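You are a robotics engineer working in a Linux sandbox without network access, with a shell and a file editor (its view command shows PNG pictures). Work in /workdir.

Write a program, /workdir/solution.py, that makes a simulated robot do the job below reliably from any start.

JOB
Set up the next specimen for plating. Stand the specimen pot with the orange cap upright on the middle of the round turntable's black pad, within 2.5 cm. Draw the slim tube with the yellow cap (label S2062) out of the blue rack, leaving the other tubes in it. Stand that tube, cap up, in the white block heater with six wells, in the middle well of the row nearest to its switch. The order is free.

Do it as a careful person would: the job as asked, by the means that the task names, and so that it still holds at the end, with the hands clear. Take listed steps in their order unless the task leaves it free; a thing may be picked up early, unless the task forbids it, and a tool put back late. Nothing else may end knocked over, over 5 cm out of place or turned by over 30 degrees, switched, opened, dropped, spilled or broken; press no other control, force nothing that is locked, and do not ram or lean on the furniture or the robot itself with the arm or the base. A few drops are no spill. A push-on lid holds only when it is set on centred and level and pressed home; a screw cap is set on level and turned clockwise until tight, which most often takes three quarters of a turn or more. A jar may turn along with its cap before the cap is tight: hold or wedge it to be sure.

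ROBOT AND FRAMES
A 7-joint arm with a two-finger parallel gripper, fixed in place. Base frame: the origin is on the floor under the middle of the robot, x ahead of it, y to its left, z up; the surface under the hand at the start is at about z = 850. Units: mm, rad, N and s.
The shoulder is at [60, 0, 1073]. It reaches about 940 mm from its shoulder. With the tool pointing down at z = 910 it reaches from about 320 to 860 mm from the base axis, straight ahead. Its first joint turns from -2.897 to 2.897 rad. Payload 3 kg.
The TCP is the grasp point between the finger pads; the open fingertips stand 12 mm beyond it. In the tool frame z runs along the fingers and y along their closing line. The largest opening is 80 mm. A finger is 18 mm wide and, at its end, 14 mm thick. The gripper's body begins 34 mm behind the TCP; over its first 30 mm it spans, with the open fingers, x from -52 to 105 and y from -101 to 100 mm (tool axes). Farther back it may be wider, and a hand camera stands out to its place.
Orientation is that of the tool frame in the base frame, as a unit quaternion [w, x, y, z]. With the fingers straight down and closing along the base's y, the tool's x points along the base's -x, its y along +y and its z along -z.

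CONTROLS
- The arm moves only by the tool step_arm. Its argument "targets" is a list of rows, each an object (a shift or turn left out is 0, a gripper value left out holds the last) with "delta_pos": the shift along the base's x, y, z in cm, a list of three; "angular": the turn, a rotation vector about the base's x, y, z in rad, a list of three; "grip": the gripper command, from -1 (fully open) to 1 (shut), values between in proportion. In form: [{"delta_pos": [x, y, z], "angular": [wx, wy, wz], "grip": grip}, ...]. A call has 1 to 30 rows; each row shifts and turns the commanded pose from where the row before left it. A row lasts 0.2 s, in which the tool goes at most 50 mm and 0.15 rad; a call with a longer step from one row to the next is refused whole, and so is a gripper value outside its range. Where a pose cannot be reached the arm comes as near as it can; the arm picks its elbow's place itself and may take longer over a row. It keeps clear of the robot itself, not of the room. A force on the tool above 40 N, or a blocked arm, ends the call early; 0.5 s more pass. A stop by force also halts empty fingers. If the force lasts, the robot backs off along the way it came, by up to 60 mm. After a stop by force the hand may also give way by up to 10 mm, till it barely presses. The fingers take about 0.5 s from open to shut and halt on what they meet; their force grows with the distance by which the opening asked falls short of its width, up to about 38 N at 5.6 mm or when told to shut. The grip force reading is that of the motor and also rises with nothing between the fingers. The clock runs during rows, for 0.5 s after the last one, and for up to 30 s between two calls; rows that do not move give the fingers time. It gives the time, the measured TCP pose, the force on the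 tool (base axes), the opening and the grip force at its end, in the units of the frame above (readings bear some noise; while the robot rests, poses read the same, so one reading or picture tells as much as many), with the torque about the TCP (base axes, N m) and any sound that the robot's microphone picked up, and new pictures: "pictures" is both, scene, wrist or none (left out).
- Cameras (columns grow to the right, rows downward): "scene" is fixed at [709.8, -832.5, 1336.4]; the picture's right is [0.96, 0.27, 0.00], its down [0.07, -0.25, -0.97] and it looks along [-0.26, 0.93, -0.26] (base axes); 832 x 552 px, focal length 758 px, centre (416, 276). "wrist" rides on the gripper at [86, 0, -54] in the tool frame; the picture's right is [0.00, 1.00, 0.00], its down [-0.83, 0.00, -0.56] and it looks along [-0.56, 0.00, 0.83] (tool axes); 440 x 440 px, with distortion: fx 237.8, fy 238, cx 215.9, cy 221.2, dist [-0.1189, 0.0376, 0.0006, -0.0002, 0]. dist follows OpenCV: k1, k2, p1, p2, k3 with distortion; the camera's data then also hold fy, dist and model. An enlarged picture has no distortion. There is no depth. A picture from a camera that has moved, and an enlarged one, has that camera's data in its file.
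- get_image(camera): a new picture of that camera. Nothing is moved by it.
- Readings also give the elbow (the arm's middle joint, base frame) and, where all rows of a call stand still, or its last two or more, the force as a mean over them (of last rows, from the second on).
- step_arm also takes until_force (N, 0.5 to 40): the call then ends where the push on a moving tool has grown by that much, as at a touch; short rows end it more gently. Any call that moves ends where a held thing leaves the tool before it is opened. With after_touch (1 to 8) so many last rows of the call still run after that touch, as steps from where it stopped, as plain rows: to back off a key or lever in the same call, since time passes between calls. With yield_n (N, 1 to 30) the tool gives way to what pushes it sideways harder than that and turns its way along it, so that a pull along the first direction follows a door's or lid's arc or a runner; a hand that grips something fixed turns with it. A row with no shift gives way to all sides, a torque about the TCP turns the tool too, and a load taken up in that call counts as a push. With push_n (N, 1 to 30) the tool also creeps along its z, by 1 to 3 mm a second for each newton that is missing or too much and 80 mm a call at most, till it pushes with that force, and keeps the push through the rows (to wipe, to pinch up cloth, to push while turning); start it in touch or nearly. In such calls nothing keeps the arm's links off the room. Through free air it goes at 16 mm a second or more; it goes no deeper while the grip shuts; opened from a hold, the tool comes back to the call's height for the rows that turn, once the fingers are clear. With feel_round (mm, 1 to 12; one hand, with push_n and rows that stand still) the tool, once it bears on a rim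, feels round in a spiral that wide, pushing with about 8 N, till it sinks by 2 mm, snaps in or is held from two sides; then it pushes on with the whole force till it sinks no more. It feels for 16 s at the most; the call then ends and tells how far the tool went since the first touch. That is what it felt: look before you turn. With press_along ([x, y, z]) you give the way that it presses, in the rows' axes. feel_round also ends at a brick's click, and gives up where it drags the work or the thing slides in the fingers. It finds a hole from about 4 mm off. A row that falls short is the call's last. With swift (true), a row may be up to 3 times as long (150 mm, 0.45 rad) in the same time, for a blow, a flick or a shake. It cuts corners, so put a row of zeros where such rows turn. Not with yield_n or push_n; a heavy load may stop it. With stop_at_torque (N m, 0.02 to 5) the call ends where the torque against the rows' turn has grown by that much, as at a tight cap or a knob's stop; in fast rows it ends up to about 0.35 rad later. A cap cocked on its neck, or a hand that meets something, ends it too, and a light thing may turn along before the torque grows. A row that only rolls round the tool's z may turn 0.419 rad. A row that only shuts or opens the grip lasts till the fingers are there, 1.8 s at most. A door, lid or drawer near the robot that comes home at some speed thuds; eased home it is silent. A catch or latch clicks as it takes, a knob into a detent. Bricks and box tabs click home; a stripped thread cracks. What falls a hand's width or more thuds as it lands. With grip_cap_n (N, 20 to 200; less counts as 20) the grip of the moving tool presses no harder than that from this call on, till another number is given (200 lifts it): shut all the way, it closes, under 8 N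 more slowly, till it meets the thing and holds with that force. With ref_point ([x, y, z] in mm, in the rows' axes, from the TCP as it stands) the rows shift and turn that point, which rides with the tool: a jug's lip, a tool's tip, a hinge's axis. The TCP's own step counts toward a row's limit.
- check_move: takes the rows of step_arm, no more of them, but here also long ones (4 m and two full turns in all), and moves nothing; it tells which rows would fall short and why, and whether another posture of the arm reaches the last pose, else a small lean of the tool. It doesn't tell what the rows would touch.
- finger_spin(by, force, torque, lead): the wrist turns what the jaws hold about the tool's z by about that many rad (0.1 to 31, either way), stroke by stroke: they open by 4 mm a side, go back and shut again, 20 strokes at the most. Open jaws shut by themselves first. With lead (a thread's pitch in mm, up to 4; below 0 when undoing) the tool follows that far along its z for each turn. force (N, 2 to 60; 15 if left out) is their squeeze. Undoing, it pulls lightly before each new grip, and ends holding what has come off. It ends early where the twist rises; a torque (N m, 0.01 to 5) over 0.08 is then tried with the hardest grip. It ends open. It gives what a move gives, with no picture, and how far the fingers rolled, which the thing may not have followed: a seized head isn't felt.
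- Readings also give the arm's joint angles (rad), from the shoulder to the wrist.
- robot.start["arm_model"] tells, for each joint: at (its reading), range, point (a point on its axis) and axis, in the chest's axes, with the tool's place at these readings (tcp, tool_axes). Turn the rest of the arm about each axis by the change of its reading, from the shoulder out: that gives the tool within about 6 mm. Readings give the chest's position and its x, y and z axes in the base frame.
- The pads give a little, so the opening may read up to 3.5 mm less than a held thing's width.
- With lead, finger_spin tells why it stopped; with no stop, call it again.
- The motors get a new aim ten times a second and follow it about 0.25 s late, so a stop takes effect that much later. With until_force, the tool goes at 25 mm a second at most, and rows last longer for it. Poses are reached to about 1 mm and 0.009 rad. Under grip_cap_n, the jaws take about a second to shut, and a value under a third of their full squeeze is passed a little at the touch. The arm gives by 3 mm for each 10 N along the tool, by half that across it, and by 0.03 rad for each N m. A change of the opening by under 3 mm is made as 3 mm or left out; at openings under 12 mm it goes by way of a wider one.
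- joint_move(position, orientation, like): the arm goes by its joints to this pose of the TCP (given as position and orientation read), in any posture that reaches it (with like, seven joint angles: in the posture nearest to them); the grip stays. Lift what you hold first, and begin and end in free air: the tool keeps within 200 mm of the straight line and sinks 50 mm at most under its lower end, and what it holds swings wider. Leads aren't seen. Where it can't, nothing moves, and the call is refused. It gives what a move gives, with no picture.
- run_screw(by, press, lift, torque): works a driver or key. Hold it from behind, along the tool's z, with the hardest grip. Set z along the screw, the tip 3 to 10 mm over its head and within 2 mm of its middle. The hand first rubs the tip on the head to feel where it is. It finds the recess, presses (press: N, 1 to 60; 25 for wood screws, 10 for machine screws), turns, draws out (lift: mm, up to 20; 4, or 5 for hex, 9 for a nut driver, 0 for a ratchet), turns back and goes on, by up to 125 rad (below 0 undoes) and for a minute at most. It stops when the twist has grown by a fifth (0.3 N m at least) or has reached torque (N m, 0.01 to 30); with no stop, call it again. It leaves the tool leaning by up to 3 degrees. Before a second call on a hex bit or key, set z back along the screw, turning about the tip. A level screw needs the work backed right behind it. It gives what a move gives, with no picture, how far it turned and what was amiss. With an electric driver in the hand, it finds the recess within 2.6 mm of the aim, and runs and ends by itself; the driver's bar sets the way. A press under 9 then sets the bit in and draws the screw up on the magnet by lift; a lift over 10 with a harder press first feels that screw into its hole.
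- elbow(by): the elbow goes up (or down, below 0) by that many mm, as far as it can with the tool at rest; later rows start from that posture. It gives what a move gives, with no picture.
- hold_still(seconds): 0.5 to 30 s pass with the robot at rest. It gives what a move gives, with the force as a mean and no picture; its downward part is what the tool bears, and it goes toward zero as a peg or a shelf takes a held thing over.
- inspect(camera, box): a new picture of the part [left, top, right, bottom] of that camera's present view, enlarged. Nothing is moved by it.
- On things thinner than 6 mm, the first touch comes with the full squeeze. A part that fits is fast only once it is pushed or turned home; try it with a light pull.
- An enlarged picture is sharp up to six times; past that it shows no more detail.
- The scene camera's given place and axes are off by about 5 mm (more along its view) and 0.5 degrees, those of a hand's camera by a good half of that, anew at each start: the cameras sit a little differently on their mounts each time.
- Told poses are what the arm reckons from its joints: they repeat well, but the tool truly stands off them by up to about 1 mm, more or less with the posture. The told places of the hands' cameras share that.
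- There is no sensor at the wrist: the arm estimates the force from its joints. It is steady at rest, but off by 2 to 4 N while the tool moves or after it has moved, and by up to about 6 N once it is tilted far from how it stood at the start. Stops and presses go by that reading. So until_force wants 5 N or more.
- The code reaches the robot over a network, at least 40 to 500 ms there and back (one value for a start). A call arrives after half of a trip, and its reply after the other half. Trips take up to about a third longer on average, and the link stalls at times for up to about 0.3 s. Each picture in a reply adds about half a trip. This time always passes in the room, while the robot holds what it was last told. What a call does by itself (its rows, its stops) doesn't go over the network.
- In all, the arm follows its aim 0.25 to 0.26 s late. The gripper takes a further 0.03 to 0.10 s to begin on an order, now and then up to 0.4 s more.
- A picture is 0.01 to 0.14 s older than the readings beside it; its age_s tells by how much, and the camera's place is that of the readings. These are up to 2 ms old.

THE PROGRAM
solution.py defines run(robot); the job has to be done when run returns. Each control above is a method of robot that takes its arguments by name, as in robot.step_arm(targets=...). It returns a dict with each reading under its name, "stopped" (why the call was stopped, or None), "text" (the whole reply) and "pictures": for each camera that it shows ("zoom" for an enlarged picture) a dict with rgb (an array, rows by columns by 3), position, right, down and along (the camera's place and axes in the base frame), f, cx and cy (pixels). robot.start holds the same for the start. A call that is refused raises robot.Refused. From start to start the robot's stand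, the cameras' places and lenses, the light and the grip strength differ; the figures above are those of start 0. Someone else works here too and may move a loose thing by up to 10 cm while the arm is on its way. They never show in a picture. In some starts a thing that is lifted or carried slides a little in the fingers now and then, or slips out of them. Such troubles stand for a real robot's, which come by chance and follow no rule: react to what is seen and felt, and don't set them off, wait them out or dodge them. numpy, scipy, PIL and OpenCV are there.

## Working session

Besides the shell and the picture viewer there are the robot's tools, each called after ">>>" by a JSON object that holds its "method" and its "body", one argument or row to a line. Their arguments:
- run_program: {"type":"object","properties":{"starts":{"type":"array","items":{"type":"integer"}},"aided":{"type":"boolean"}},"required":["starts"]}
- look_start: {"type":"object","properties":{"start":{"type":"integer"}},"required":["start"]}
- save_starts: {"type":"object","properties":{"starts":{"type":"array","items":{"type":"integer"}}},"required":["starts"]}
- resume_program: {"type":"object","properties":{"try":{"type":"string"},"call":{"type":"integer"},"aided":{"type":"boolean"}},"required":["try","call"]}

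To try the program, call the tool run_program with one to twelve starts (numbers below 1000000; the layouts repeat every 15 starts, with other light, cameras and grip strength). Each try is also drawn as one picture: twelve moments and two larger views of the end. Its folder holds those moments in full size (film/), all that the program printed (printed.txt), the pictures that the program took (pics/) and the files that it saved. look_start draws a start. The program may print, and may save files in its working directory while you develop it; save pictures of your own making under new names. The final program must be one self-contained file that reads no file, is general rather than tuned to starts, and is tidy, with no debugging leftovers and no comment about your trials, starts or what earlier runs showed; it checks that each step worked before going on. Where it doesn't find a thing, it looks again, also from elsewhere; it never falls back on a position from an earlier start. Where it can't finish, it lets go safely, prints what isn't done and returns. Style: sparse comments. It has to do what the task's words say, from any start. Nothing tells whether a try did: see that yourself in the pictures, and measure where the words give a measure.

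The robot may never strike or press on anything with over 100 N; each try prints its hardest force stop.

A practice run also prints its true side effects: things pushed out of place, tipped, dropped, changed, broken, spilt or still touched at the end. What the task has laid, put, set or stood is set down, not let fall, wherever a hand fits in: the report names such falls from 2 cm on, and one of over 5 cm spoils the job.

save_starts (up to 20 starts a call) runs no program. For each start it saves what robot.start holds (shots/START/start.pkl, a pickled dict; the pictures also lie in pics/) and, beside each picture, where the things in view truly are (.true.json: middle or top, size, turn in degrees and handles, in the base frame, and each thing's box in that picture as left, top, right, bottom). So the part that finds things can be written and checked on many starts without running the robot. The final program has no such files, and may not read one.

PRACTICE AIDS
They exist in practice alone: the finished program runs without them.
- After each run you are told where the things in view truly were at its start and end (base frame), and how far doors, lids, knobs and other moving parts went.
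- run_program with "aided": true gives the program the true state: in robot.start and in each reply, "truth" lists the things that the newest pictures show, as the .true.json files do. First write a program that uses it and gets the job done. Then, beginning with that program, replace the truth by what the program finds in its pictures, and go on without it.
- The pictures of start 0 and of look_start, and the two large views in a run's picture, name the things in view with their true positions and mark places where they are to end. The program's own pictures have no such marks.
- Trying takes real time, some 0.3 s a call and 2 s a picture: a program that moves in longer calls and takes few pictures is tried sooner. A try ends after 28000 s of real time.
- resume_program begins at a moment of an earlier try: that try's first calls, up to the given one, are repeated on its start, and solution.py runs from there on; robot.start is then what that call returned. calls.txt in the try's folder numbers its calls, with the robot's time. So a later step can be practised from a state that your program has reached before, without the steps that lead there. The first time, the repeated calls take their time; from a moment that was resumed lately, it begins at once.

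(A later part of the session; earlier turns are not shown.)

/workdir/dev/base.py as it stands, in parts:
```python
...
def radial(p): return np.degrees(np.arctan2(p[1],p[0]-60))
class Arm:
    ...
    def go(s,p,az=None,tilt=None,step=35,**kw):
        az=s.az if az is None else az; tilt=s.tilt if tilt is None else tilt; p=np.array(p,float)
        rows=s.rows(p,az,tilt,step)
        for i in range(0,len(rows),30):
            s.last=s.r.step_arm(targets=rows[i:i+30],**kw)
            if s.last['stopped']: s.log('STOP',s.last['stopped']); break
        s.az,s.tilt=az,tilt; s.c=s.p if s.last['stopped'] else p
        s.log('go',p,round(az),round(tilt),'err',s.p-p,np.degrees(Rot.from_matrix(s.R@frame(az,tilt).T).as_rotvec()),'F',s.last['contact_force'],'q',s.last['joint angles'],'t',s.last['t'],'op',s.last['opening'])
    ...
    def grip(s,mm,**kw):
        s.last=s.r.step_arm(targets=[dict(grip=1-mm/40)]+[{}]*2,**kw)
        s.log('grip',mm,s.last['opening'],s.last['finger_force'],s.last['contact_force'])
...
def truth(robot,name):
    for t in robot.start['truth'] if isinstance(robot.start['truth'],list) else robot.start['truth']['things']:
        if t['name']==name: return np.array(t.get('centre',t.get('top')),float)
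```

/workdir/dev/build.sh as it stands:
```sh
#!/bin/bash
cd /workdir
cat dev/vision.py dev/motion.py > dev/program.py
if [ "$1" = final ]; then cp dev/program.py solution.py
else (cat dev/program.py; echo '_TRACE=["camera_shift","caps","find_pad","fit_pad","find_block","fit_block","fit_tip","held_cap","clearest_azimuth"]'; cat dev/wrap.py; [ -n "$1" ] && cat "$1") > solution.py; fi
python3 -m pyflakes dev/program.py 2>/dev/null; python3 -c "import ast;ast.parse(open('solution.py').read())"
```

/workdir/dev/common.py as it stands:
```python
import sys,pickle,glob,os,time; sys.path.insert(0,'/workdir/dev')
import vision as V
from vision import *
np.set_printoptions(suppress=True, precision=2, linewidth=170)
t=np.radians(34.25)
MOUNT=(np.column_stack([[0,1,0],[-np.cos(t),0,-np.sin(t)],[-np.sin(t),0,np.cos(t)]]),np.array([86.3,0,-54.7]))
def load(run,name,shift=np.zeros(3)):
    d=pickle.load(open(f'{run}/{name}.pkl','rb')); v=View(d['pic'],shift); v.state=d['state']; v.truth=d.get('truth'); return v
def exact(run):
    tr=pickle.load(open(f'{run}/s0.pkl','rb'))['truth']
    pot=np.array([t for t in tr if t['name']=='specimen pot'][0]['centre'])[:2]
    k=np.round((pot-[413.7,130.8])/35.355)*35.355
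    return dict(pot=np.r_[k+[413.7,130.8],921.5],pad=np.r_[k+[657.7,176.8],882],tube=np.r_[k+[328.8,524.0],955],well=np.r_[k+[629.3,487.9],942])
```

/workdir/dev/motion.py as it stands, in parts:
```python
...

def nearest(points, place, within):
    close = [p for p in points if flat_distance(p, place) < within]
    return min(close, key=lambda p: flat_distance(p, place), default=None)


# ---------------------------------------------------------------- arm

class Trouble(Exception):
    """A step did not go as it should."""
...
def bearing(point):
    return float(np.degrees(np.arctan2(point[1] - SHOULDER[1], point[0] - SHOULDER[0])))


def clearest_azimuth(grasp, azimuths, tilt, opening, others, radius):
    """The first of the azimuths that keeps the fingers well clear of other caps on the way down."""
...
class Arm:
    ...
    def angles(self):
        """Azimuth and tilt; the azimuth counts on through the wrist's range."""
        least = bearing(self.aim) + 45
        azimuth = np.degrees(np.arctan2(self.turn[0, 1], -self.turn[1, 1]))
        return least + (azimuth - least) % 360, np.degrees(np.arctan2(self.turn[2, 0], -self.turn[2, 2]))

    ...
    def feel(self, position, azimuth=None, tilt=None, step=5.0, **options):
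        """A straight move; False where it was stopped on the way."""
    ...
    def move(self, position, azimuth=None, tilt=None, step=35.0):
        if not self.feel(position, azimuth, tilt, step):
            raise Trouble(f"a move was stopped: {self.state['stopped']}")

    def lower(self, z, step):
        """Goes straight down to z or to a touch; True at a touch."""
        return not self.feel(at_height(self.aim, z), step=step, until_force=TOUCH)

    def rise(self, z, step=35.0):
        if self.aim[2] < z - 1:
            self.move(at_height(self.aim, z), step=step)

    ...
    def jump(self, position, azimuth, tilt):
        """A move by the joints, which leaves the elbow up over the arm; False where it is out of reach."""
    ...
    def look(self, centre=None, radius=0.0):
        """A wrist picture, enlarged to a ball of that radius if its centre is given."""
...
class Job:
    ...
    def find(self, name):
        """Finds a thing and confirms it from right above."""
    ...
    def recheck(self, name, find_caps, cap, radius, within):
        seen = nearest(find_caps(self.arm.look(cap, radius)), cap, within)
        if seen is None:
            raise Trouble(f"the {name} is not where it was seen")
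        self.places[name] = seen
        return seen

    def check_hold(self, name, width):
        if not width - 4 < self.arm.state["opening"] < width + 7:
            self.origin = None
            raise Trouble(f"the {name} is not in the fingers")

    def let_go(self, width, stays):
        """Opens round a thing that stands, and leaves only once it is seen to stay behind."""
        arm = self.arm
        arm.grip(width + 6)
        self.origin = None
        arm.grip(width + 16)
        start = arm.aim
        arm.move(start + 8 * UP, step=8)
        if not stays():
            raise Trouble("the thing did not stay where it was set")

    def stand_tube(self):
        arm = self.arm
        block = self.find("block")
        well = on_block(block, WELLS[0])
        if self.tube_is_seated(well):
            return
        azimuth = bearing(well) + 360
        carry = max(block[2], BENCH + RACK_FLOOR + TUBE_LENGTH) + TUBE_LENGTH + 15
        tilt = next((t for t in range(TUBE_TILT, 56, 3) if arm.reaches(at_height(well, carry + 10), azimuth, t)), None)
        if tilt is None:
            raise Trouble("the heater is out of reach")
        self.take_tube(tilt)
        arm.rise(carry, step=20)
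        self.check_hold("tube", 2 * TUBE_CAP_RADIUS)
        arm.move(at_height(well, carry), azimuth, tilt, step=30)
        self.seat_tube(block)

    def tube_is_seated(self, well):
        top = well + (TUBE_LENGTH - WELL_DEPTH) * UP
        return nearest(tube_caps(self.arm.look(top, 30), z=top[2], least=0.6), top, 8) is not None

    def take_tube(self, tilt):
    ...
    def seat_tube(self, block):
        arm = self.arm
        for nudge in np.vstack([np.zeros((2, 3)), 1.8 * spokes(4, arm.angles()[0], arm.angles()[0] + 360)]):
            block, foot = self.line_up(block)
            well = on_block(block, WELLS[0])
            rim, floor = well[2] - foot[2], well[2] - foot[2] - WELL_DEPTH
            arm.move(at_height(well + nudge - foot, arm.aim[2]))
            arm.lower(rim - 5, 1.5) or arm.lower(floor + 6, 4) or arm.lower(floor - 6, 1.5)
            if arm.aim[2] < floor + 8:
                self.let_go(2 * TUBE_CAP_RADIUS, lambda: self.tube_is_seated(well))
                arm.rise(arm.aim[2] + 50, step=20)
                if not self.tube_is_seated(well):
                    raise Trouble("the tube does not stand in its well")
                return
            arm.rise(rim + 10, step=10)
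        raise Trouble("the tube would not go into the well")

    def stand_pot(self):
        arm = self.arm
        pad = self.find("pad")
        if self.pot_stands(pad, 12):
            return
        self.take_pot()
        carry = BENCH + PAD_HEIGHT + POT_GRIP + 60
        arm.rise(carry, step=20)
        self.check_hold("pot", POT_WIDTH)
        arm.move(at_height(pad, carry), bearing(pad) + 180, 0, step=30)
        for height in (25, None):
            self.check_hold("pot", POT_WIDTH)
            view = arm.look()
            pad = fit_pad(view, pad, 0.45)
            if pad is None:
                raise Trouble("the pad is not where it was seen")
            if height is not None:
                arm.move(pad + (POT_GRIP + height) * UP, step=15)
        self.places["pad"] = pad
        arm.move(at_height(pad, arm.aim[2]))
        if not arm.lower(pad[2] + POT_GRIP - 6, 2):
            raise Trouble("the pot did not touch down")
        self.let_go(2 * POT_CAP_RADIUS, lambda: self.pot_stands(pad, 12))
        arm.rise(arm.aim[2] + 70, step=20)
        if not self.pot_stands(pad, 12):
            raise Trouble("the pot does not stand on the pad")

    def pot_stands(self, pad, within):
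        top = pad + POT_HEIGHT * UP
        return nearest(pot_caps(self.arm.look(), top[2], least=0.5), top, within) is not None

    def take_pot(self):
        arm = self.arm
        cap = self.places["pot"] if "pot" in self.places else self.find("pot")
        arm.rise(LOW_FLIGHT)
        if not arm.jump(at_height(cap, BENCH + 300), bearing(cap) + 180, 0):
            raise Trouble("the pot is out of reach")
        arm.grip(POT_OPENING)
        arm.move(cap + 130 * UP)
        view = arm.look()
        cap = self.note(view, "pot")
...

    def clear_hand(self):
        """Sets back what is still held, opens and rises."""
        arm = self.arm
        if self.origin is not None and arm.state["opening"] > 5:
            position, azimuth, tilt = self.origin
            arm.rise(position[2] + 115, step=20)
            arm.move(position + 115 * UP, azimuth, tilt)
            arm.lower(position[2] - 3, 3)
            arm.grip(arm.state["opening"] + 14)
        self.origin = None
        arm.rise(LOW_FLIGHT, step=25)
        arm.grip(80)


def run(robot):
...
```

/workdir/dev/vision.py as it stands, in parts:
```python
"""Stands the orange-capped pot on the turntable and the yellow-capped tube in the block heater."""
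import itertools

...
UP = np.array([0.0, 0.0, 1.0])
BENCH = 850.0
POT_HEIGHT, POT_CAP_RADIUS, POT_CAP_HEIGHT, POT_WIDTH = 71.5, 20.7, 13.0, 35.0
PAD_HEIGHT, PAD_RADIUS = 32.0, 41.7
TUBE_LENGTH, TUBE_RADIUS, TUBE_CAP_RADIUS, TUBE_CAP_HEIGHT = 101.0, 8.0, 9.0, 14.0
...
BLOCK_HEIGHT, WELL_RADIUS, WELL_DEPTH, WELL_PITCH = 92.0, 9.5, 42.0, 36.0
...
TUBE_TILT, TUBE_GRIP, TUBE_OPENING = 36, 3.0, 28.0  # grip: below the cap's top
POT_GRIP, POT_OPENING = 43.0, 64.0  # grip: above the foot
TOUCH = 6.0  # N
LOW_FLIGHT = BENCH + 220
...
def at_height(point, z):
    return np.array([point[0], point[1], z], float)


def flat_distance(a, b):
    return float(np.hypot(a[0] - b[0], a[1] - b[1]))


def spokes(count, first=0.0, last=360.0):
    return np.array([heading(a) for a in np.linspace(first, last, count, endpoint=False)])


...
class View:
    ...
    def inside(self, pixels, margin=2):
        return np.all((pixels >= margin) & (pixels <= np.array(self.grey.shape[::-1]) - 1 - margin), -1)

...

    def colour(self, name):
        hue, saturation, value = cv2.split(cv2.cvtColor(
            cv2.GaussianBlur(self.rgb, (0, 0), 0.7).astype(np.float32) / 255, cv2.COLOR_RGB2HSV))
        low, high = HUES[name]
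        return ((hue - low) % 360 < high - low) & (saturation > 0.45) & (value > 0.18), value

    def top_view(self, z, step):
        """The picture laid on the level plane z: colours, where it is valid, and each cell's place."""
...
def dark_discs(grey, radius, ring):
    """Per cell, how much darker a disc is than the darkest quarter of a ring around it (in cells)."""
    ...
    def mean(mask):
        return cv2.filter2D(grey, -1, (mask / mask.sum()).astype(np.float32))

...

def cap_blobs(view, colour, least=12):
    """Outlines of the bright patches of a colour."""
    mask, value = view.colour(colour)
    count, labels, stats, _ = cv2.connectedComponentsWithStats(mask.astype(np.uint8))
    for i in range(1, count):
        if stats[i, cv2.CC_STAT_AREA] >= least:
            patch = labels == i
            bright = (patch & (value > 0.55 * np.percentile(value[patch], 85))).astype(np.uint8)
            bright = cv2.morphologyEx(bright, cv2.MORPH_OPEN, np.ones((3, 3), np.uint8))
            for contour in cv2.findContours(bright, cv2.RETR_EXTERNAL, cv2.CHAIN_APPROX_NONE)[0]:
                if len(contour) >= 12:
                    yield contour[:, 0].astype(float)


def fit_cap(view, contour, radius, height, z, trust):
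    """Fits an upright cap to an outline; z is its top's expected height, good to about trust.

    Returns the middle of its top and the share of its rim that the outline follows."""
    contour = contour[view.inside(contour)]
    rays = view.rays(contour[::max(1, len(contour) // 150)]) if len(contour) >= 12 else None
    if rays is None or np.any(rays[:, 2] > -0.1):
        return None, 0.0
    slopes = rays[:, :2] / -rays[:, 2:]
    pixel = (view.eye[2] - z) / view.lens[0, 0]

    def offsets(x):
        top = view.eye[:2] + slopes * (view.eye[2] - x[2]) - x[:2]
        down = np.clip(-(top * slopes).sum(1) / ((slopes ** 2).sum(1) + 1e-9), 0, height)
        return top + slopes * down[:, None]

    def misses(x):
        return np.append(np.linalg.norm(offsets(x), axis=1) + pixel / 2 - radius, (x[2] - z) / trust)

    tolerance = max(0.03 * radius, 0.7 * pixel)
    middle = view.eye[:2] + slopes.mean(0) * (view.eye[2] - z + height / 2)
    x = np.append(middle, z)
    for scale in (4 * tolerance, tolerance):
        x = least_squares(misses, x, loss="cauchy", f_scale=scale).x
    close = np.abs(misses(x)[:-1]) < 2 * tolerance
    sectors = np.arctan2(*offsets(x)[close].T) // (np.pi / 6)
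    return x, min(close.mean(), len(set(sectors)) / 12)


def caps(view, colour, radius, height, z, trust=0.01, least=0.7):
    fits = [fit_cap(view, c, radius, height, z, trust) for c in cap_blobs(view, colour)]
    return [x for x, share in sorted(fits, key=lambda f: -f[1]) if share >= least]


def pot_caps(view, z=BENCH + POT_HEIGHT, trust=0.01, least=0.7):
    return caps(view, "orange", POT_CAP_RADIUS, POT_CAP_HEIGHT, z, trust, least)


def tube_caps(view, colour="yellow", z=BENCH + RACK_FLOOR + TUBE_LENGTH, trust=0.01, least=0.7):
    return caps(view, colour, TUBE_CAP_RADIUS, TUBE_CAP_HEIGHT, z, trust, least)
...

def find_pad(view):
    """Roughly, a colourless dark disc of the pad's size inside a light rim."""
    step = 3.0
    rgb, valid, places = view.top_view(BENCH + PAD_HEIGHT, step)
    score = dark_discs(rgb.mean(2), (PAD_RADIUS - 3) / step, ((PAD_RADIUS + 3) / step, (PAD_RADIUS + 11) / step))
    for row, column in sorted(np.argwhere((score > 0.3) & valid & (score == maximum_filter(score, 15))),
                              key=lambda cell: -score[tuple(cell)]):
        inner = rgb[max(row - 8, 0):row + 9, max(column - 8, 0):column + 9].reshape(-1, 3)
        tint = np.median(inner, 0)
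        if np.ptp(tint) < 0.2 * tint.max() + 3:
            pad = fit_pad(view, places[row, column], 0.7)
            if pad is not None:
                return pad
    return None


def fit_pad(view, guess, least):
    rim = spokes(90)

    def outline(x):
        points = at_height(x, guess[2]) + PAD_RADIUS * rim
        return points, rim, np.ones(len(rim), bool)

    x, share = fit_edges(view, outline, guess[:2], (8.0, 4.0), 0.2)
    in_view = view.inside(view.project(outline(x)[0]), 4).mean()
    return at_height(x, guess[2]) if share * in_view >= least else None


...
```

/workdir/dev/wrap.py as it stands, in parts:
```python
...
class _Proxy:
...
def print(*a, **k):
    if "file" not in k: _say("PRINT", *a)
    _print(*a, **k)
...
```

View /workdir/v/a.png

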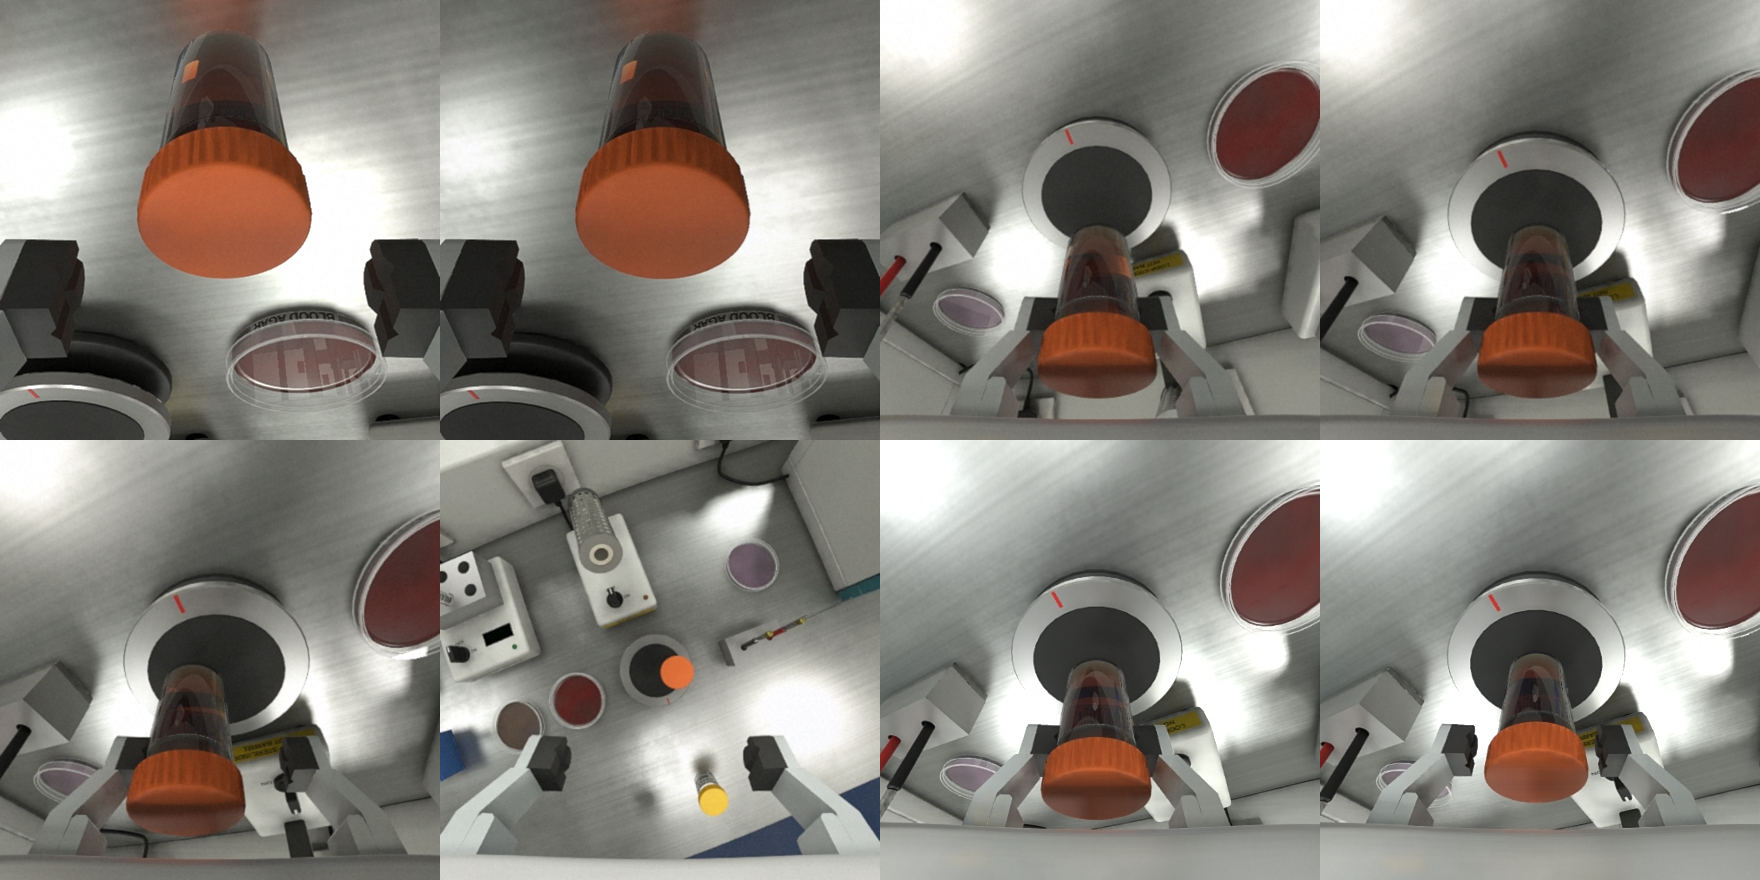

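```bash
cd /workdir; for s in 100 101 102 103 104 105 106 107 108 109 110 111; do echo "$s: $(grep -h "grip 1.00" runs/008_start$s/log.txt | sed 's/.* p=\(\[[^]]*\]\).*op=\([^ ]*\).*/\1 \2/' | tr '\n' ' ') jm=$(grep -c joint_move runs/008_start$s/log.txt) tips=$(grep -c fit_tip runs/008_start$s/log.txt) cal=$(grep -c camera_shift runs/008_start$s/log.txt)"; done; grep -n "" runs/008_start101/calls.txt | sed -n '85,92p' | cut -c1-140
python3 - <<'E'
import re
s=open('/workdir/dev/vision.py').read()
a=s.index('def cap_blobs'); b=s.index('def fit_cap')
s=s[:a]+'''def cap_outlines(view, colour):
    """Outlines of the patches of a colour, cut at several levels since reflections are dimmer."""
    mask, value = view.colour(colour)
    count, labels, stats, _ = cv2.connectedComponentsWithStats(mask.astype(np.uint8))
    for i, level in itertools.product(range(1, count), (0.55, 0.4, 0.2)):
        if stats[i, cv2.CC_STAT_AREA] >= 12:
            patch = labels == i
            bright = (patch & (value > level * np.percentile(value[patch], 85))).astype(np.uint8)
            bright = cv2.morphologyEx(bright, cv2.MORPH_OPEN, np.ones((3, 3), np.uint8))
            for contour in cv2.findContours(bright, cv2.RETR_EXTERNAL, cv2.CHAIN_APPROX_NONE)[0]:
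                if len(contour) >= 12:
                    yield contour[:, 0].astype(float)


'''+s[b:]
a=s.index('def caps('); b=s.index('def pot_caps')
s=s[:a]+'''def caps(view, colour, radius, height, z, trust=0.01, least=0.7):
    fits = [fit_cap(view, outline, radius, height, z, trust) for outline in cap_outlines(view, colour)]
    found = []
    for cap, share in sorted(fits, key=lambda f: -f[1]):
        if share >= least and nearest(found, cap, radius) is None:
            found.append(cap)
    return found


'''+s[b:]
s=s.replace('''def spokes(''','''def nearest(points, place, within):
    close = [p for p in points if flat_distance(p, place) < within]
    return min(close, key=lambda p: flat_distance(p, place), default=None)


def spokes(''')
s=s.replace("(value > 0.18), value","(value > 0.12), value")
open('/workdir/dev/vision.py','w').write(s)
m=open('/workdir/dev/motion.py').read()
a=m.index('def nearest'); b=m.index('# ----',a)
open('/workdir/dev/motion.py','w').write(m[:a]+m[b:])
E
cat > dev/t7.py <<'E'
from common import *
import re,collections
from multiprocessing import Pool
def one(run):
    log=open(run+'/log.txt').read(); out=[]
    sh=np.array([float(x) for x in re.search(r'camera_shift.*-> \[(.*)\]',log).group(1).split()])
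    for n,col,r,h,z,res in re.findall(r'caps \[<view (\d+)>,(orange|yellow),([\d.]+),([\d.]+),([\d.]+),0.0,[\d.]+\] -> (.*)',log):
        if col=='orange' and float(r)<10: continue
        v=load(run,f'v{int(n):03d}',sh); t=time.time()
        fits=sorted([fit_cap(v,c,float(r),float(h),float(z),.01) for c in cap_outlines(v,col)],key=lambda f:-f[1])
        out.append((run[-3:],n,col,round(v.tcp[2]-float(z)),res!='[]',round(fits[0][1],2) if fits else 0,None if not fits or fits[0][0] is None else fits[0][0].round(1),round(time.time()-t,1)))
    return out
if __name__=='__main__':
    R=sum(Pool(8).map(one,sorted(glob.glob(sys.argv[1]))),[])
    print(len(R),'max time',max(r[-1] for r in R))
    for r in R:
        if (r[4] and r[5]<0.8) or (not r[4] and r[5]>0.45): print(*r)
E
python3 dev/t7.py 'runs/008_start*'
```

```text
100: [365.1, 559.1, 952.2] 17.7/39.0 [448.6, 165.6, 894.2] 33.7/38.7  jm=8 tips=3 cal=1
101: [365.8, 630.1, 952.1] 17.5/40.7 [449.3, 236.3, 893.4] 33.6/41.2  jm=39 tips=2 cal=2
102: [294.5, 559.2, 951.7] 17.6/28.0 [378.2, 165.9, 893.3] 33.3/28.1  jm=9 tips=2 cal=1
103: [401.4, 524.0, 951.7] 17.6/45.5 [484.2, 130.0, 892.5] 34.3/44.7  jm=7 tips=2 cal=1
104: [330.3, 523.4, 951.8] 17.7/38.4 [413.6, 130.8, 892.8] 34.0/37.8  jm=6 tips=2 cal=1
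105: [330.5, 523.3, 952.3] 17.8/23.0 [413.4, 130.2, 892.3] 34.3/23.4  jm=6 tips=2 cal=1
106: [400.1, 665.2, 952.1] 17.6/43.6 [484.3, 272.1, 893.1] 33.9/43.6  jm=7 tips=3 cal=2
107: [436.0, 629.9, 951.9] 17.6/44.1 [518.6, 236.3, 893.4] 33.2/43.9  jm=11 tips=2 cal=1
108: [364.2, 559.4, 952.2] 17.6/40.2 [449.2, 166.7, 892.9] 33.9/39.4  jm=10 tips=2 cal=2
109: [364.7, 629.7, 952.0] 17.5/39.2 [449.0, 236.3, 892.8] 33.9/39.2  jm=5 tips=2 cal=1
110: [295.2, 559.0, 951.2] 17.8/23.8 [377.9, 165.2, 892.3] 33.2/23.9  jm=7 tips=2 cal=1
111: [400.7, 523.8, 951.7] 17.5/44.5 [483.9, 130.6, 893.7] 34.5/43.7  jm=7 tips=3 cal=1
85:85 136.5 s joint_move
86:86 136.8 s get_image
87:87 137.5 s get_image
88:88 142.9 s joint_move
89:89 144.4 s step_arm
90:90 145.8 s step_arm
91:91 146.1 s get_image
92:92 147.4 s step_arm
246 max time 1.4
100 2 yellow 240 False 0.58 [366.4 564.9 955. ] 1.0
100 20 orange 201 False 0.49 [473.5 172.8 953.5] 0.2
101 2 orange 274 False 0.78 [450.1 238.3 921.5] 0.2
101 20 orange 202 True 0.51 [475.9 243.5 953.5] 0.3
101 23 orange 20 False 1.0 [448.  236.1 921.5] 0.7
101 25 orange 201 True 0.56 [471.1 242.3 953.5] 0.2
101 31 orange -11 False 0.72 [697.3 272.4 959.4] 0.5
101 37 orange 274 False 0.48 [716.6 267.8 921.5] 0.2
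101 38 orange 273 True 0.73 [729.1 245.  921.5] 0.1
101 41 orange 273 False 0.66 [729.1 274.2 921.5] 0.1
101 45 orange 274 False 0.66 [712.8 246.5 921.5] 0.2
101 46 orange 274 False 0.46 [700.2 269.3 921.5] 0.1
101 52 orange 274 False 0.59 [716.4 268.  921.5] 0.1
101 53 orange 274 True 0.77 [728.9 245.1 921.5] 0.1
101 56 orange 273 True 0.73 [729.1 276.  921.5] 0.1
101 61 orange 274 False 0.65 [712.3 247.  921.5] 0.1
102 5 orange 273 False 0.76 [375.3 171.8 921.5] 0.1
102 21 orange 202 True 0.53 [398.1 172.6 953.5] 0.1
102 29 orange -20 True 0.7 [625.3 212.7 951.2] 0.8
103 26 orange -21 True 0.6 [728.3 175.6 953.5] 0.2
105 2 orange 274 True 0.75 [413.3 132.9 921.5] 0.2
105 9 yellow 107 True 0.77 [329.2 524.1 955. ] 0.2
105 19 orange 202 False 0.49 [432.8 134.3 953.5] 0.1
105 25 orange -21 True 0.58 [657.5 175.8 953.5] 0.5
106 2 orange 274 False 1.0 [482.1 269.7 921.5] 0.2
106 22 orange 201 True 0.57 [506.2 277.2 953.5] 0.3
106 28 orange -20 True 0.75 [729.1 318.  952.5] 1.2
107 24 orange 202 False 0.49 [548.2 241.3 953.5] 0.3
108 23 orange 202 True 0.54 [469.1 170.9 953.5] 0.2
108 31 orange -21 True 0.64 [692.4 211.5 953.5] 0.7
109 18 orange 202 True 0.58 [476.7 242.9 953.5] 0.3
110 21 orange 202 True 0.57 [397.9 170.7 953.5] 0.1
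111 19 orange 202 True 0.53 [503.7 134.6 953.5] 0.1
111 27 orange -19 True 0.58 [729.5 177.1 953.5] 0.2
```

```bash
cd /workdir; cat > dev/t8.py <<'E'
from common import *
ims=[]
for s,n,col in [(101,2,'orange'),(105,2,'orange'),(102,5,'orange'),(105,9,'yellow'),(103,26,'orange'),(105,25,'orange'),(100,2,'yellow'),(108,31,'orange')]:
    v=load(f'runs/008_start{s}',f'v{n:03d}'); im=v.rgb.copy()
    cs=sorted(cap_outlines(v,col),key=lambda c:-len(c)) if n>9 else list(cap_outlines(v,col))
    r,h,z=(20.7,13,921.5 if n<10 else 953.5) if col=='orange' else (9,14,955)
    c=max(cs,key=lambda c:fit_cap(v,c,r,h,z,.01)[1])
    for p in c.astype(int): im[p[1],p[0]]=(0,0,255)
    k=30 if n<6 else 80
    p=np.clip(c.mean(0).astype(int),k,440-k)
    ims.append(cv2.resize(im[p[1]-k:p[1]+k,p[0]-k:p[0]+k],(320,320),interpolation=cv2.INTER_NEAREST))
cv2.imwrite('v/a.png',np.vstack([np.hstack(ims[:4]),np.hstack(ims[4:])])[...,::-1])
E
python3 dev/t8.py;  grep -n "" runs/008_start101/calls.txt | sed -n '74,80p' | cut -c1-140
```

```text
74:74 116.4 s get_image
75:75 118.0 s step_arm
76:76 118.3 s get_image
77:77 119.5 s step_arm
78:78 122.6 s step_arm
79:79 124.1 s step_arm
80:80 125.5 s step_arm
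```

View /workdir/v/a.png

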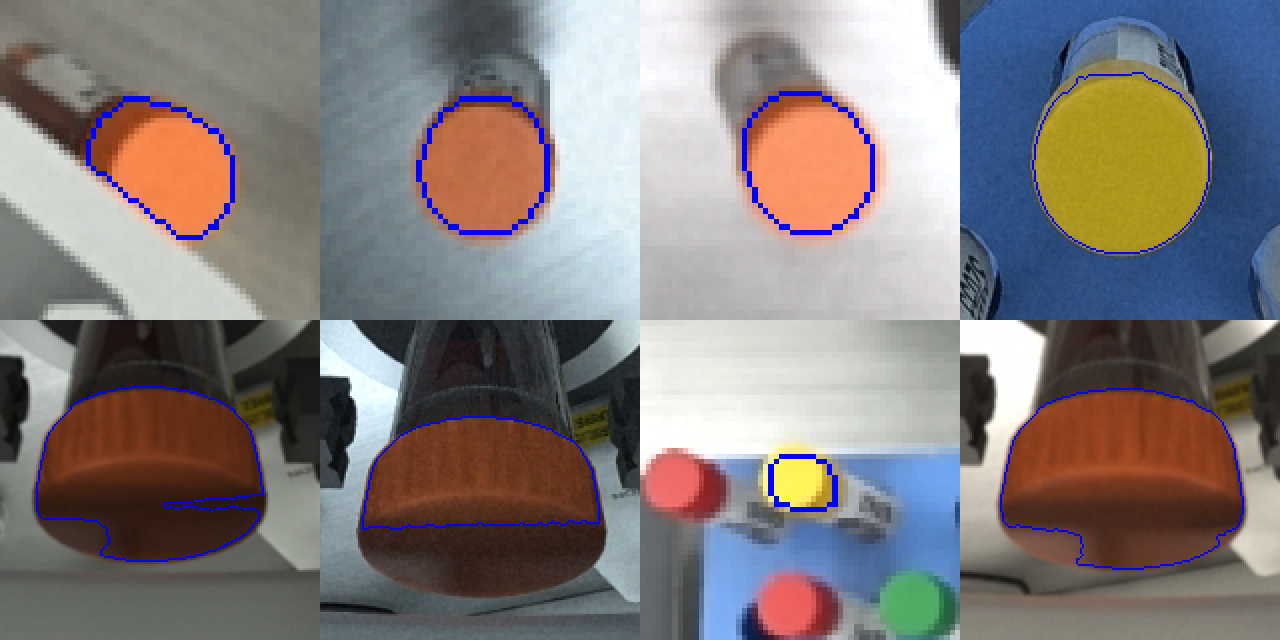

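```bash
cd /workdir; cat > dev/e5.py <<'E'
def now(a,name):
    r=a.r.hold_still(seconds=0.5)
    ts=[t for t in r['truth'] if t['name']==name]
    t=min(ts,key=lambda t:np.linalg.norm(np.array(t['centre'])-a.p)); return np.array(t['centre']),t['tilt']
def run(robot):
    a=Arm(robot)
    pot=truth(robot,'specimen pot'); home=pot.copy()
    a.go([pot[0],pot[1],1050],180+radial(pot),0); a.grip(64)
    for v in ['lower','lower','lower','lower','lower','lower','lower','lower','plain','plain','plain','plain','plain','plain']:
        pot,t=now(a,'specimen pot')
        if pot[2]>890 or t>10: print('lost',pot,t); break
        a.go([pot[0],pot[1],960],180+radial(pot)+np.random.uniform(-20,20)); a.go([pot[0],pot[1],893],step=20); a.grip(37.5)
        a.go([pot[0],pot[1],915],step=5); a.grip(0); o=a.last['opening']
        p1,t=now(a,'specimen pot'); sl=a.p[2]-p1[2]-9
        a.go([home[0],home[1],930]); a.go([home[0],home[1],885],step=2,until_force=6); z=a.p[2]
        p2,_=now(a,'specimen pot')
        if v=='lower':
            a.grip(40); a.go([a.c[0],a.c[1],892],step=3,until_force=6); s=a.last['stopped'] is not None
            a.grip(57)
        else:
            a.grip(47); a.grip(57); s=None
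        p3,t3=now(a,'specimen pot'); extra=''
        if np.linalg.norm(p3-p2)>3:
            a.go([a.c[0],a.c[1],889],step=3,until_force=6); a.grip(64); p4,t4=now(a,'specimen pot'); extra=f'after lowering {p4-p3} {t4}'
        a.go([a.c[0],a.c[1],a.c[2]+8]); p5,t5=now(a,'specimen pot')
        print(v,'op',o,'slide',round(sl,1),'z',z,'stop',s,'moved',p3-p2,t3,extra,'rise',p5[2]-884,t5)
        a.go([a.c[0],a.c[1],960]); a.grip(64)
E
cat dev/base.py dev/e5.py > solution.py
```

```text
(no output)
```

>>> {"method": "run_program", "body": {
  "starts": [101,103],
  "aided": true
}}

```text
start 101: the program ran to its end; ended at 408 s after 257 calls; force stops 0; side effects: none; picture: runs/009_start101/film.png
truly, at the start (base frame, mm): specimen pot middle [449.0, 237.0, 884.0], turned 135.0 degrees; turntable's pad top [693.0, 283.0, 882.0], turned 135.0 degrees; sample tube middle [364.0, 630.0, 903.0], turned -32.0 degrees; block heater's middle front well top [665.0, 594.0, 900.0], turned 135.0 degrees; tube cap middle [339.0, 605.0, 948.0], turned -65.0 degrees; tube cap middle [364.0, 579.0, 948.0], turned -54.0 degrees; tube cap middle [364.0, 630.0, 948.0], turned -32.0 degrees; sample tube middle [339.0, 605.0, 903.0], turned -65.0 degrees; tube cap middle [339.0, 655.0, 948.0], turned -43.0 degrees; sample tube middle [364.0, 579.0, 903.0], turned -54.0 degrees; tube cap middle [415.0, 579.0, 948.0], turned -21.0 degrees; sample tube middle [339.0, 655.0, 903.0], turned -43.0 degrees; blue tube rack middle [364.0, 605.0, 875.0], turned -45.0 degrees; sample tube middle [415.0, 579.0, 903.0], turned -21.0 degrees; pot cap middle [449.0, 237.0, 915.0], turned 135.0 degrees; white tube rack middle [230.0, 739.0, 875.0], turned -45.0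 degrees
truly, at the end (base frame, mm): specimen pot middle [450.0, 237.0, 884.0], turned 135.0 degrees; turntable's pad top [693.0, 283.0, 882.0], turned 135.0 degrees; sample tube middle [364.0, 630.0, 903.0], turned -32.0 degrees; block heater's middle front well top [665.0, 594.0, 900.0], turned 135.0 degrees; pot cap middle [450.0, 237.0, 915.0], turned 135.0 degrees; pot cap middle [555.0, 131.0, 915.0], turned 135.0 degrees; specimen pot middle [555.0, 131.0, 884.0], turned 135.0 degrees; petri dish lid middle [594.0, 382.0, 861.0], turned -45.0 degrees; blood agar dish middle [594.0, 382.0, 857.0], turned -45.0 degrees; petri dish lid middle [509.0, 460.0, 861.0], turned -20.0 degrees; chocolate agar dish middle [509.0, 460.0, 857.0], turned -20.0 degrees; turntable disc middle [693.0, 283.0, 877.0], turned to 0.0 degrees (shut 0.0, open 360.0); plate turntable middle [693.0, 283.0, 860.0], turned -45.0 degrees; wire loop middle [784.0, 179.0, 960.0], turned 135.0 degrees; tube cap middle [415.0, 579.0, 948.0], turned -21.0 degrees; sample tube middle [415.0, 579.0, 903.0], turned -21.0 degrees
truly, parts that move: turntable disc turns from 0 (shut) to 360 (open) degrees: 0 at the start, 0 to 0 on the way, 0 at the end; steriliser switch turns from 0 (shut) to 90 (open) degrees: 0 at the start, 0 to 0 on the way, 0 at the end
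lower op 34.6 slide 8.8 z 901.9 stop False moved [0. 0. 0.] 0  rise 0.0 0
lower op 35.0 slide 9.7 z 902.4 stop False moved [0. 2. 0.] 0  rise 0.0 0
lower op 34.6 slide 9.2 z 902.0 stop False moved [ 0. -1.  0.] 0  rise 0.0 0
lower op 35.0 slide 9.3 z 902.3 stop False moved [ 1. -1.  0.] 0  rise 0.0 0
lower op 34.6 slide 9.2 z 901.8 stop False moved [0. 0. 0.] 0  rise 0.0 0
lower op 34.6 slide 8.4 z 901.9 stop False moved [ 0. -1.  0.] 0  rise 0.0 0
lower op 34.6 slide 8.9 z 902.2 stop False moved [0. 0. 0.] 0  rise 0.0 0
lower op 33.6 slide 8.6 z 902.1 stop False moved [0. 0. 0.] 0  rise 0.0 0
plain op 33.9 slide 9.0 z 901.8 stop None moved [0. 0. 0.] 0  rise 0.0 0
plain op 34.3 slide 9.6 z 902.0 stop None moved [0. 0. 0.] 0  rise 0.0 0
plain op 33.9 slide 9.4 z 902.2 stop None moved [-4.  9.  0.] 0 after lowering [0. 0. 0.] 0 rise 0.0 0
plain op 33.2 slide 9.3 z 902.6 stop None moved [-5. 11.  0.] 0 after lowering [0. 0. 0.] 0 rise 0.0 0
plain op 34.3 slide 9.6 z 902.1 stop None moved [  3. -11.   0.] 0 after lowering [0. 0. 0.] 0 rise 0.0 0
plain op 34.6 slide 9.5 z 902.1 stop None moved [0. 0. 0.] 0  rise 0.0 0

start 103: the program ran to its end; ended at 399 s after 248 calls; force stops 0; side effects: none; picture: runs/009_start103/film.png
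truly, at the start (base frame, mm): specimen pot middle [484.0, 131.0, 884.0], turned 135.0 degrees; turntable's pad top [728.0, 177.0, 882.0], turned 135.0 degrees; sample tube middle [400.0, 524.0, 903.0], turned -32.0 degrees; block heater's middle front well top [700.0, 488.0, 900.0], turned 135.0 degrees; tube cap middle [400.0, 473.0, 948.0], turned -54.0 degrees; tube cap middle [374.0, 499.0, 948.0], turned -65.0 degrees; tube cap middle [400.0, 524.0, 948.0], turned -32.0 degrees; tube cap middle [450.0, 473.0, 948.0], turned -21.0 degrees; tube cap middle [374.0, 549.0, 948.0], turned -43.0 degrees; sample tube middle [400.0, 473.0, 903.0], turned -54.0 degrees; sample tube middle [374.0, 499.0, 903.0], turned -65.0 degrees; sample tube middle [450.0, 473.0, 903.0], turned -21.0 degrees; sample tube middle [374.0, 549.0, 903.0], turned -43.0 degrees; blue tube rack middle [400.0, 499.0, 875.0], turned -45.0 degrees; pot cap middle [484.0, 131.0, 915.0], turned 135.0 degrees; white tube rack middle [265.0, 633.0, 875.0], turned -45.0 degrees
truly, at the end (base frame, mm): specimen pot middle [485.0, 131.0, 884.0], turned 137.0 degrees; turntable's pad top [728.0, 177.0, 882.0], turned 135.0 degrees; sample tube middle [400.0, 524.0, 903.0], turned -32.0 degrees; pot cap middle [485.0, 131.0, 915.0], turned 137.0 degrees; pot cap middle [590.0, 25.0, 915.0], turned 135.0 degrees; specimen pot middle [590.0, 25.0, 884.0], turned 135.0 degrees; petri dish lid middle [629.0, 276.0, 861.0], turned -45.0 degrees; blood agar dish middle [629.0, 276.0, 857.0], turned -45.0 degrees; petri dish lid middle [544.0, 354.0, 861.0], turned -20.0 degrees; chocolate agar dish middle [544.0, 354.0, 857.0], turned -20.0 degrees; turntable disc middle [728.0, 177.0, 877.0],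 turned to 0.0 degrees (shut 0.0, open 360.0); plate turntable middle [728.0, 177.0, 860.0], turned -45.0 degrees; wire loop middle [820.0, 73.0, 960.0], turned 135.0 degrees; tube cap middle [450.0, 473.0, 948.0], turned -21.0 degrees; sample tube middle [450.0, 473.0, 903.0], turned -21.0 degrees; tube cap middle [400.0, 473.0, 948.0], turned -54.0 degrees
truly, parts that move: turntable disc turns from 0 (shut) to 360 (open) degrees: 0 at the start, 0 to 0 on the way, 0 at the end
lower op 34.6 slide 9.4 z 902.5 stop False moved [-2.  2.  0.] 0  rise 0.0 0
lower op 34.8 slide 9.2 z 902.2 stop False moved [0. 0. 0.] 0  rise 0.0 0
lower op 34.0 slide 9.2 z 902.3 stop False moved [0. 0. 0.] 0  rise 0.0 0
lower op 34.8 slide 9.0 z 902.2 stop False moved [0. 0. 0.] 0  rise 0.0 0
lower op 34.8 slide 9.3 z 902.5 stop False moved [0. 0. 0.] 0  rise 0.0 0
lower op 34.3 slide 9.2 z 902.1 stop False moved [0. 0. 0.] 0  rise 0.0 0
lower op 33.2 slide 8.7 z 902.1 stop False moved [0. 0. 0.] 0  rise 0.0 0
lower op 34.6 slide 9.0 z 902.1 stop False moved [0. 0. 0.] 0  rise 0.0 0
plain op 33.5 slide 9.6 z 902.5 stop None moved [0. 0. 0.] 0  rise 0.0 0
plain op 34.3 slide 9.3 z 902.2 stop None moved [0. 0. 0.] 0  rise 0.0 0
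plain op 33.8 slide 8.9 z 902.1 stop None moved [0. 0. 0.] 0  rise 0.0 0
plain op 34.8 slide 8.9 z 902.1 stop None moved [0. 0. 0.] 0  rise 0.0 0
plain op 34.8 slide 9.3 z 902.2 stop None moved [-1.  0.  0.] 0  rise 0.0 0
plain op 34.8 slide 9.5 z 902.1 stop None moved [0. 0. 0.] 0  rise 0.0 0
```

```bash
cd /workdir; python3 - <<'E'
s=open('dev/vision.py').read()
s=s.replace('''    def colour(self, name):
''','''    def colour(self, name, vivid=0.45):
''').replace("(saturation > 0.45)","(saturation > vivid)")
a=s.index('def cap_outlines'); b=s.index('def fit_cap')
s=s[:a]+'''def cap_outlines(view, colour):
    """Outlines of the patches of a colour, cut at several levels because of shade and reflections."""
    for vivid, level in ((0.45, 0.55), (0.45, 0.3), (0.3, 0.5), (0.3, 0.15)):
        mask, value = view.colour(colour, vivid)
        count, labels, stats, _ = cv2.connectedComponentsWithStats(mask.astype(np.uint8))
        for i in np.flatnonzero(stats[1:, cv2.CC_STAT_AREA] >= 12) + 1:
            patch = labels == i
            bright = (patch & (value > level * np.percentile(value[patch], 85))).astype(np.uint8)
            bright = cv2.morphologyEx(bright, cv2.MORPH_OPEN, np.ones((3, 3), np.uint8))
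            for contour in cv2.findContours(bright, cv2.RETR_EXTERNAL, cv2.CHAIN_APPROX_NONE)[0]:
                yield contour[:, 0].astype(float)


'''+s[b:]
s=s.replace('''    contour = contour[view.inside(contour)]
    rays = view.rays(contour[::max(1, len(contour) // 150)]) if len(contour) >= 12 else None
    if rays is None or np.any(rays[:, 2] > -0.1):
        return None, 0.0
    slopes = rays[:, :2] / -rays[:, 2:]
    pixel = (view.eye[2] - z) / view.lens[0, 0]
''','''    contour = contour[view.inside(contour)]
    rays = view.rays(contour[::max(1, len(contour) // 150)]) if len(contour) >= 12 else None
    if rays is None or np.any(rays[:, 2] > -0.1):
        return None, 0.0
    slopes = rays[:, :2] / -rays[:, 2:]
    if not radius < np.ptp(slopes, axis=0).max() * (view.eye[2] - z) < 6 * radius:
        return None, 0.0
    pixel = (view.eye[2] - z) / view.lens[0, 0]
''')
s=s.replace("if share >= least and nearest","if share >= least and nearest")
s=s.replace("trust=0.01, least=0.7","trust=0.01, least=0.6")
open('dev/vision.py','w').write(s)
E
python3 dev/t7.py 'runs/008_start*' | grep -v "orange 20[12]"
```

```text
246 max time 2.0
100 2 yellow 240 False 0.97 [366.8 563.6 955. ] 1.6
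101 2 orange 274 False 0.82 [452.3 237.6 921.5] 0.3
101 23 orange 20 False 1.0 [448.2 236.2 921.5] 0.6
101 31 orange -11 False 0.72 [697.2 272.3 959.4] 0.5
101 37 orange 274 False 0.48 [716.6 267.8 921.5] 0.4
101 38 orange 273 True 0.73 [729.1 245.  921.5] 0.3
101 41 orange 273 False 0.66 [729.1 274.2 921.5] 0.5
101 45 orange 274 False 0.66 [712.8 246.5 921.5] 0.2
101 46 orange 274 False 0.46 [700.2 269.3 921.5] 0.2
101 52 orange 274 False 0.59 [716.4 268.  921.5] 0.4
101 53 orange 274 True 0.77 [728.9 245.1 921.5] 0.3
101 56 orange 273 True 0.73 [729.1 276.  921.5] 0.1
101 61 orange 274 False 0.65 [712.3 247.  921.5] 0.1
102 5 orange 273 False 1.0 [376.  170.9 921.5] 0.2
105 25 orange -21 True 0.61 [656.8 175.5 953.5] 0.1
106 2 orange 274 False 1.0 [481.6 270.1 921.5] 0.6
```

```bash
cd /workdir; python3 - <<'E'
s=open('dev/vision.py').read()
a=s.index('def find_pad'); b=s.index('def fit_pad')
s=s[:a]+'''def find_pad(view):
    """A dark disc of the pad's size inside a light rim, colourless at least round its edge."""
    step = 3.0
    rgb, valid, places = view.top_view(BENCH + PAD_HEIGHT, step)
    score = dark_discs(rgb.min(2), (PAD_RADIUS - 3) / step, ((PAD_RADIUS + 3) / step, (PAD_RADIUS + 11) / step))
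    peaks = (score > 0.3) & valid & (score == maximum_filter(score, 15))
    for middle in places[peaks][np.argsort(-score[peaks])]:
        tint = np.median(rgb[abs(np.linalg.norm(places - middle, axis=2) - 0.8 * PAD_RADIUS) < step], 0)
        pad = fit_pad(view, middle, 0.7) if np.ptp(tint) < 0.2 * tint.max() + 3 else None
        if pad is not None:
            return pad
    return None


'''+s[b:]
open('dev/vision.py','w').write(s)
m=open('dev/motion.py').read()
a=m.index('    def let_go'); b=m.index('    def stand_tube')
m=m[:a]+'''    def let_go(self, name, opening, z, stays):
        """Opens round a thing that stands and checks that it stays behind.

        A pad can hook under the cap's skirt, so the barely open fingers first sink to z."""
        arm = self.arm
        arm.grip(arm.state["opening"] + 6)
        self.origin = None
        for low in (z, z - 3):
            arm.lower(min(low, arm.aim[2] - 1), 3)
            arm.grip(opening)
            arm.rise(z + 8, step=8)
            if stays():
                return
        raise Trouble(f"the {name} did not stay where it was set")

'''+m[b:]
m=m.replace('''self.let_go(2 * TUBE_CAP_RADIUS, lambda: self.tube_is_seated(well))''','''self.let_go("tube", TUBE_OPENING + 6, well[2] - WELL_DEPTH + TUBE_LENGTH - TUBE_GRIP,
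                            lambda: self.tube_is_seated(well))''')
a=m.index('    def stand_pot'); b=m.index('    def clear_hand')
m=m[:a]+'''    def stand_pot(self):
        arm = self.arm
        pad = self.find("pad")
        cap = self.pot_on(pad, 55, 0.7)
        if cap is not None and flat_distance(cap, pad) < CENTRED:
            return
        self.take_pot(self.find("pot") if cap is None else cap)
        carry = pad[2] + POT_GRIP + 60
        arm.rise(carry, step=20)
        self.check_hold("pot", POT_WIDTH)
        arm.move(at_height(pad, carry), bearing(pad) + 180, 0, step=30)
        for height in (30, 20):
            self.check_hold("pot", POT_WIDTH)
            view = arm.look()
            pad = fit_pad(view, pad, 0.45)
            pad = find_pad(view) if pad is None else pad
            if pad is None:
                raise Trouble("the pad is not where it was seen")
            arm.move(at_height(pad, arm.aim[2]))
            arm.move(pad + (POT_GRIP + height) * UP, step=15)
        self.places["pad"] = pad
        if not arm.lower(pad[2] + POT_GRIP - 6, 2):
            raise Trouble("the pot did not touch down")
        del self.places["pot"]
        self.let_go("pot", POT_OPENING - 6, pad[2] + POT_GRIP - 1, lambda: self.pot_on(pad, 6, 0.4) is not None)
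        arm.rise(arm.aim[2] + 70, step=20)
        if self.pot_on(pad, CENTRED, 0.6) is None:
            raise Trouble("the pot does not stand on the middle of the pad")

    def pot_on(self, pad, within, least):
        return nearest(pot_caps(self.arm.look(), pad[2] + POT_HEIGHT, least=least), pad, within)

    def take_pot(self, cap):
        arm = self.arm
        find_caps = functools.partial(pot_caps, z=cap[2])
        if not arm.jump(at_height(cap, BENCH + 300), bearing(cap) + 180, 0):
            raise Trouble("the pot is out of reach")
        arm.grip(POT_OPENING)
        arm.move(cap + 130 * UP)
        cap = self.recheck("pot", find_caps, cap, 200, 120)
        others = caps(arm.look(), "yellow", POT_CAP_RADIUS, POT_CAP_HEIGHT, BENCH + POT_HEIGHT)
        grip = (POT_GRIP - POT_HEIGHT) * UP
        choices = bearing(cap) + 180 + np.array(sorted(range(-90, 91, 10), key=abs))
        azimuth = clearest_azimuth(cap + grip, choices, 0, POT_OPENING, others, POT_CAP_RADIUS)
        for height, within in ((70, 25), (20, 6)):
            arm.move(cap + height * UP, azimuth, step=25)
            cap = self.recheck("pot", find_caps, cap, 55, within)
        arm.move(at_height(cap, arm.aim[2]))
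        if arm.lower(cap[2] + grip[2], 5):
            raise Trouble("the fingers met something on the way to the pot")
        self.recheck("pot", functools.partial(find_caps, least=0.4), cap, 200, 6)
        arm.grip(0)
        self.origin = (arm.aim, *arm.angles())
        self.check_hold("pot", POT_WIDTH)

'''+m[b:]
open('dev/motion.py','w').write(m)
s=open('dev/vision.py').read()
s=s.replace("import itertools","import functools\nimport itertools").replace("TOUCH = 6.0  # N","CENTRED = 12.0\nTOUCH = 6.0  # N")
open('dev/vision.py','w').write(s)
E
cat > dev/e6.py <<'E'
def run(robot):
    job=Job(Arm(_Proxy(robot))); arm=job.arm
    job.take_tube(36); o=arm.aim.copy(); az=arm.angles()[0]
    def rep(tag):
        r=robot.hold_still(seconds=0.5)
        ts=[t for t in r['truth'] if t['name']=='sample tube']; t=ts[0]
        return np.array(t['centre'])-r['position'],t['tilt'],r['opening']
    base=rep(0)[0]; last=base; out=[]
    for k in range(5):
        for tag,p in [('up',o+120*UP),('out',o+[250,-60,120]),('back',o+120*UP)]:
            ok=arm.feel(p,az,36,step=30); d,tilt,op=rep(tag)
            if np.linalg.norm(d-last)>2.5 or not ok:
                v=arm.look(); out.append(f'{k} {tag} t={arm.state["t"]} {d-base} tilt {tilt} op {op} {arm.state["stopped"]} view {v.n}'); last=d
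            if op<10: print(out); return
        if np.linalg.norm((d-base)[:2])>3: break
        arm.lower(o[2]-3,5); arm.grip(28); arm.move(o); arm.grip(0); last=base=rep(0)[0]
    print(out)
E
dev/build.sh dev/e6.py
```

```text
(no output)
```

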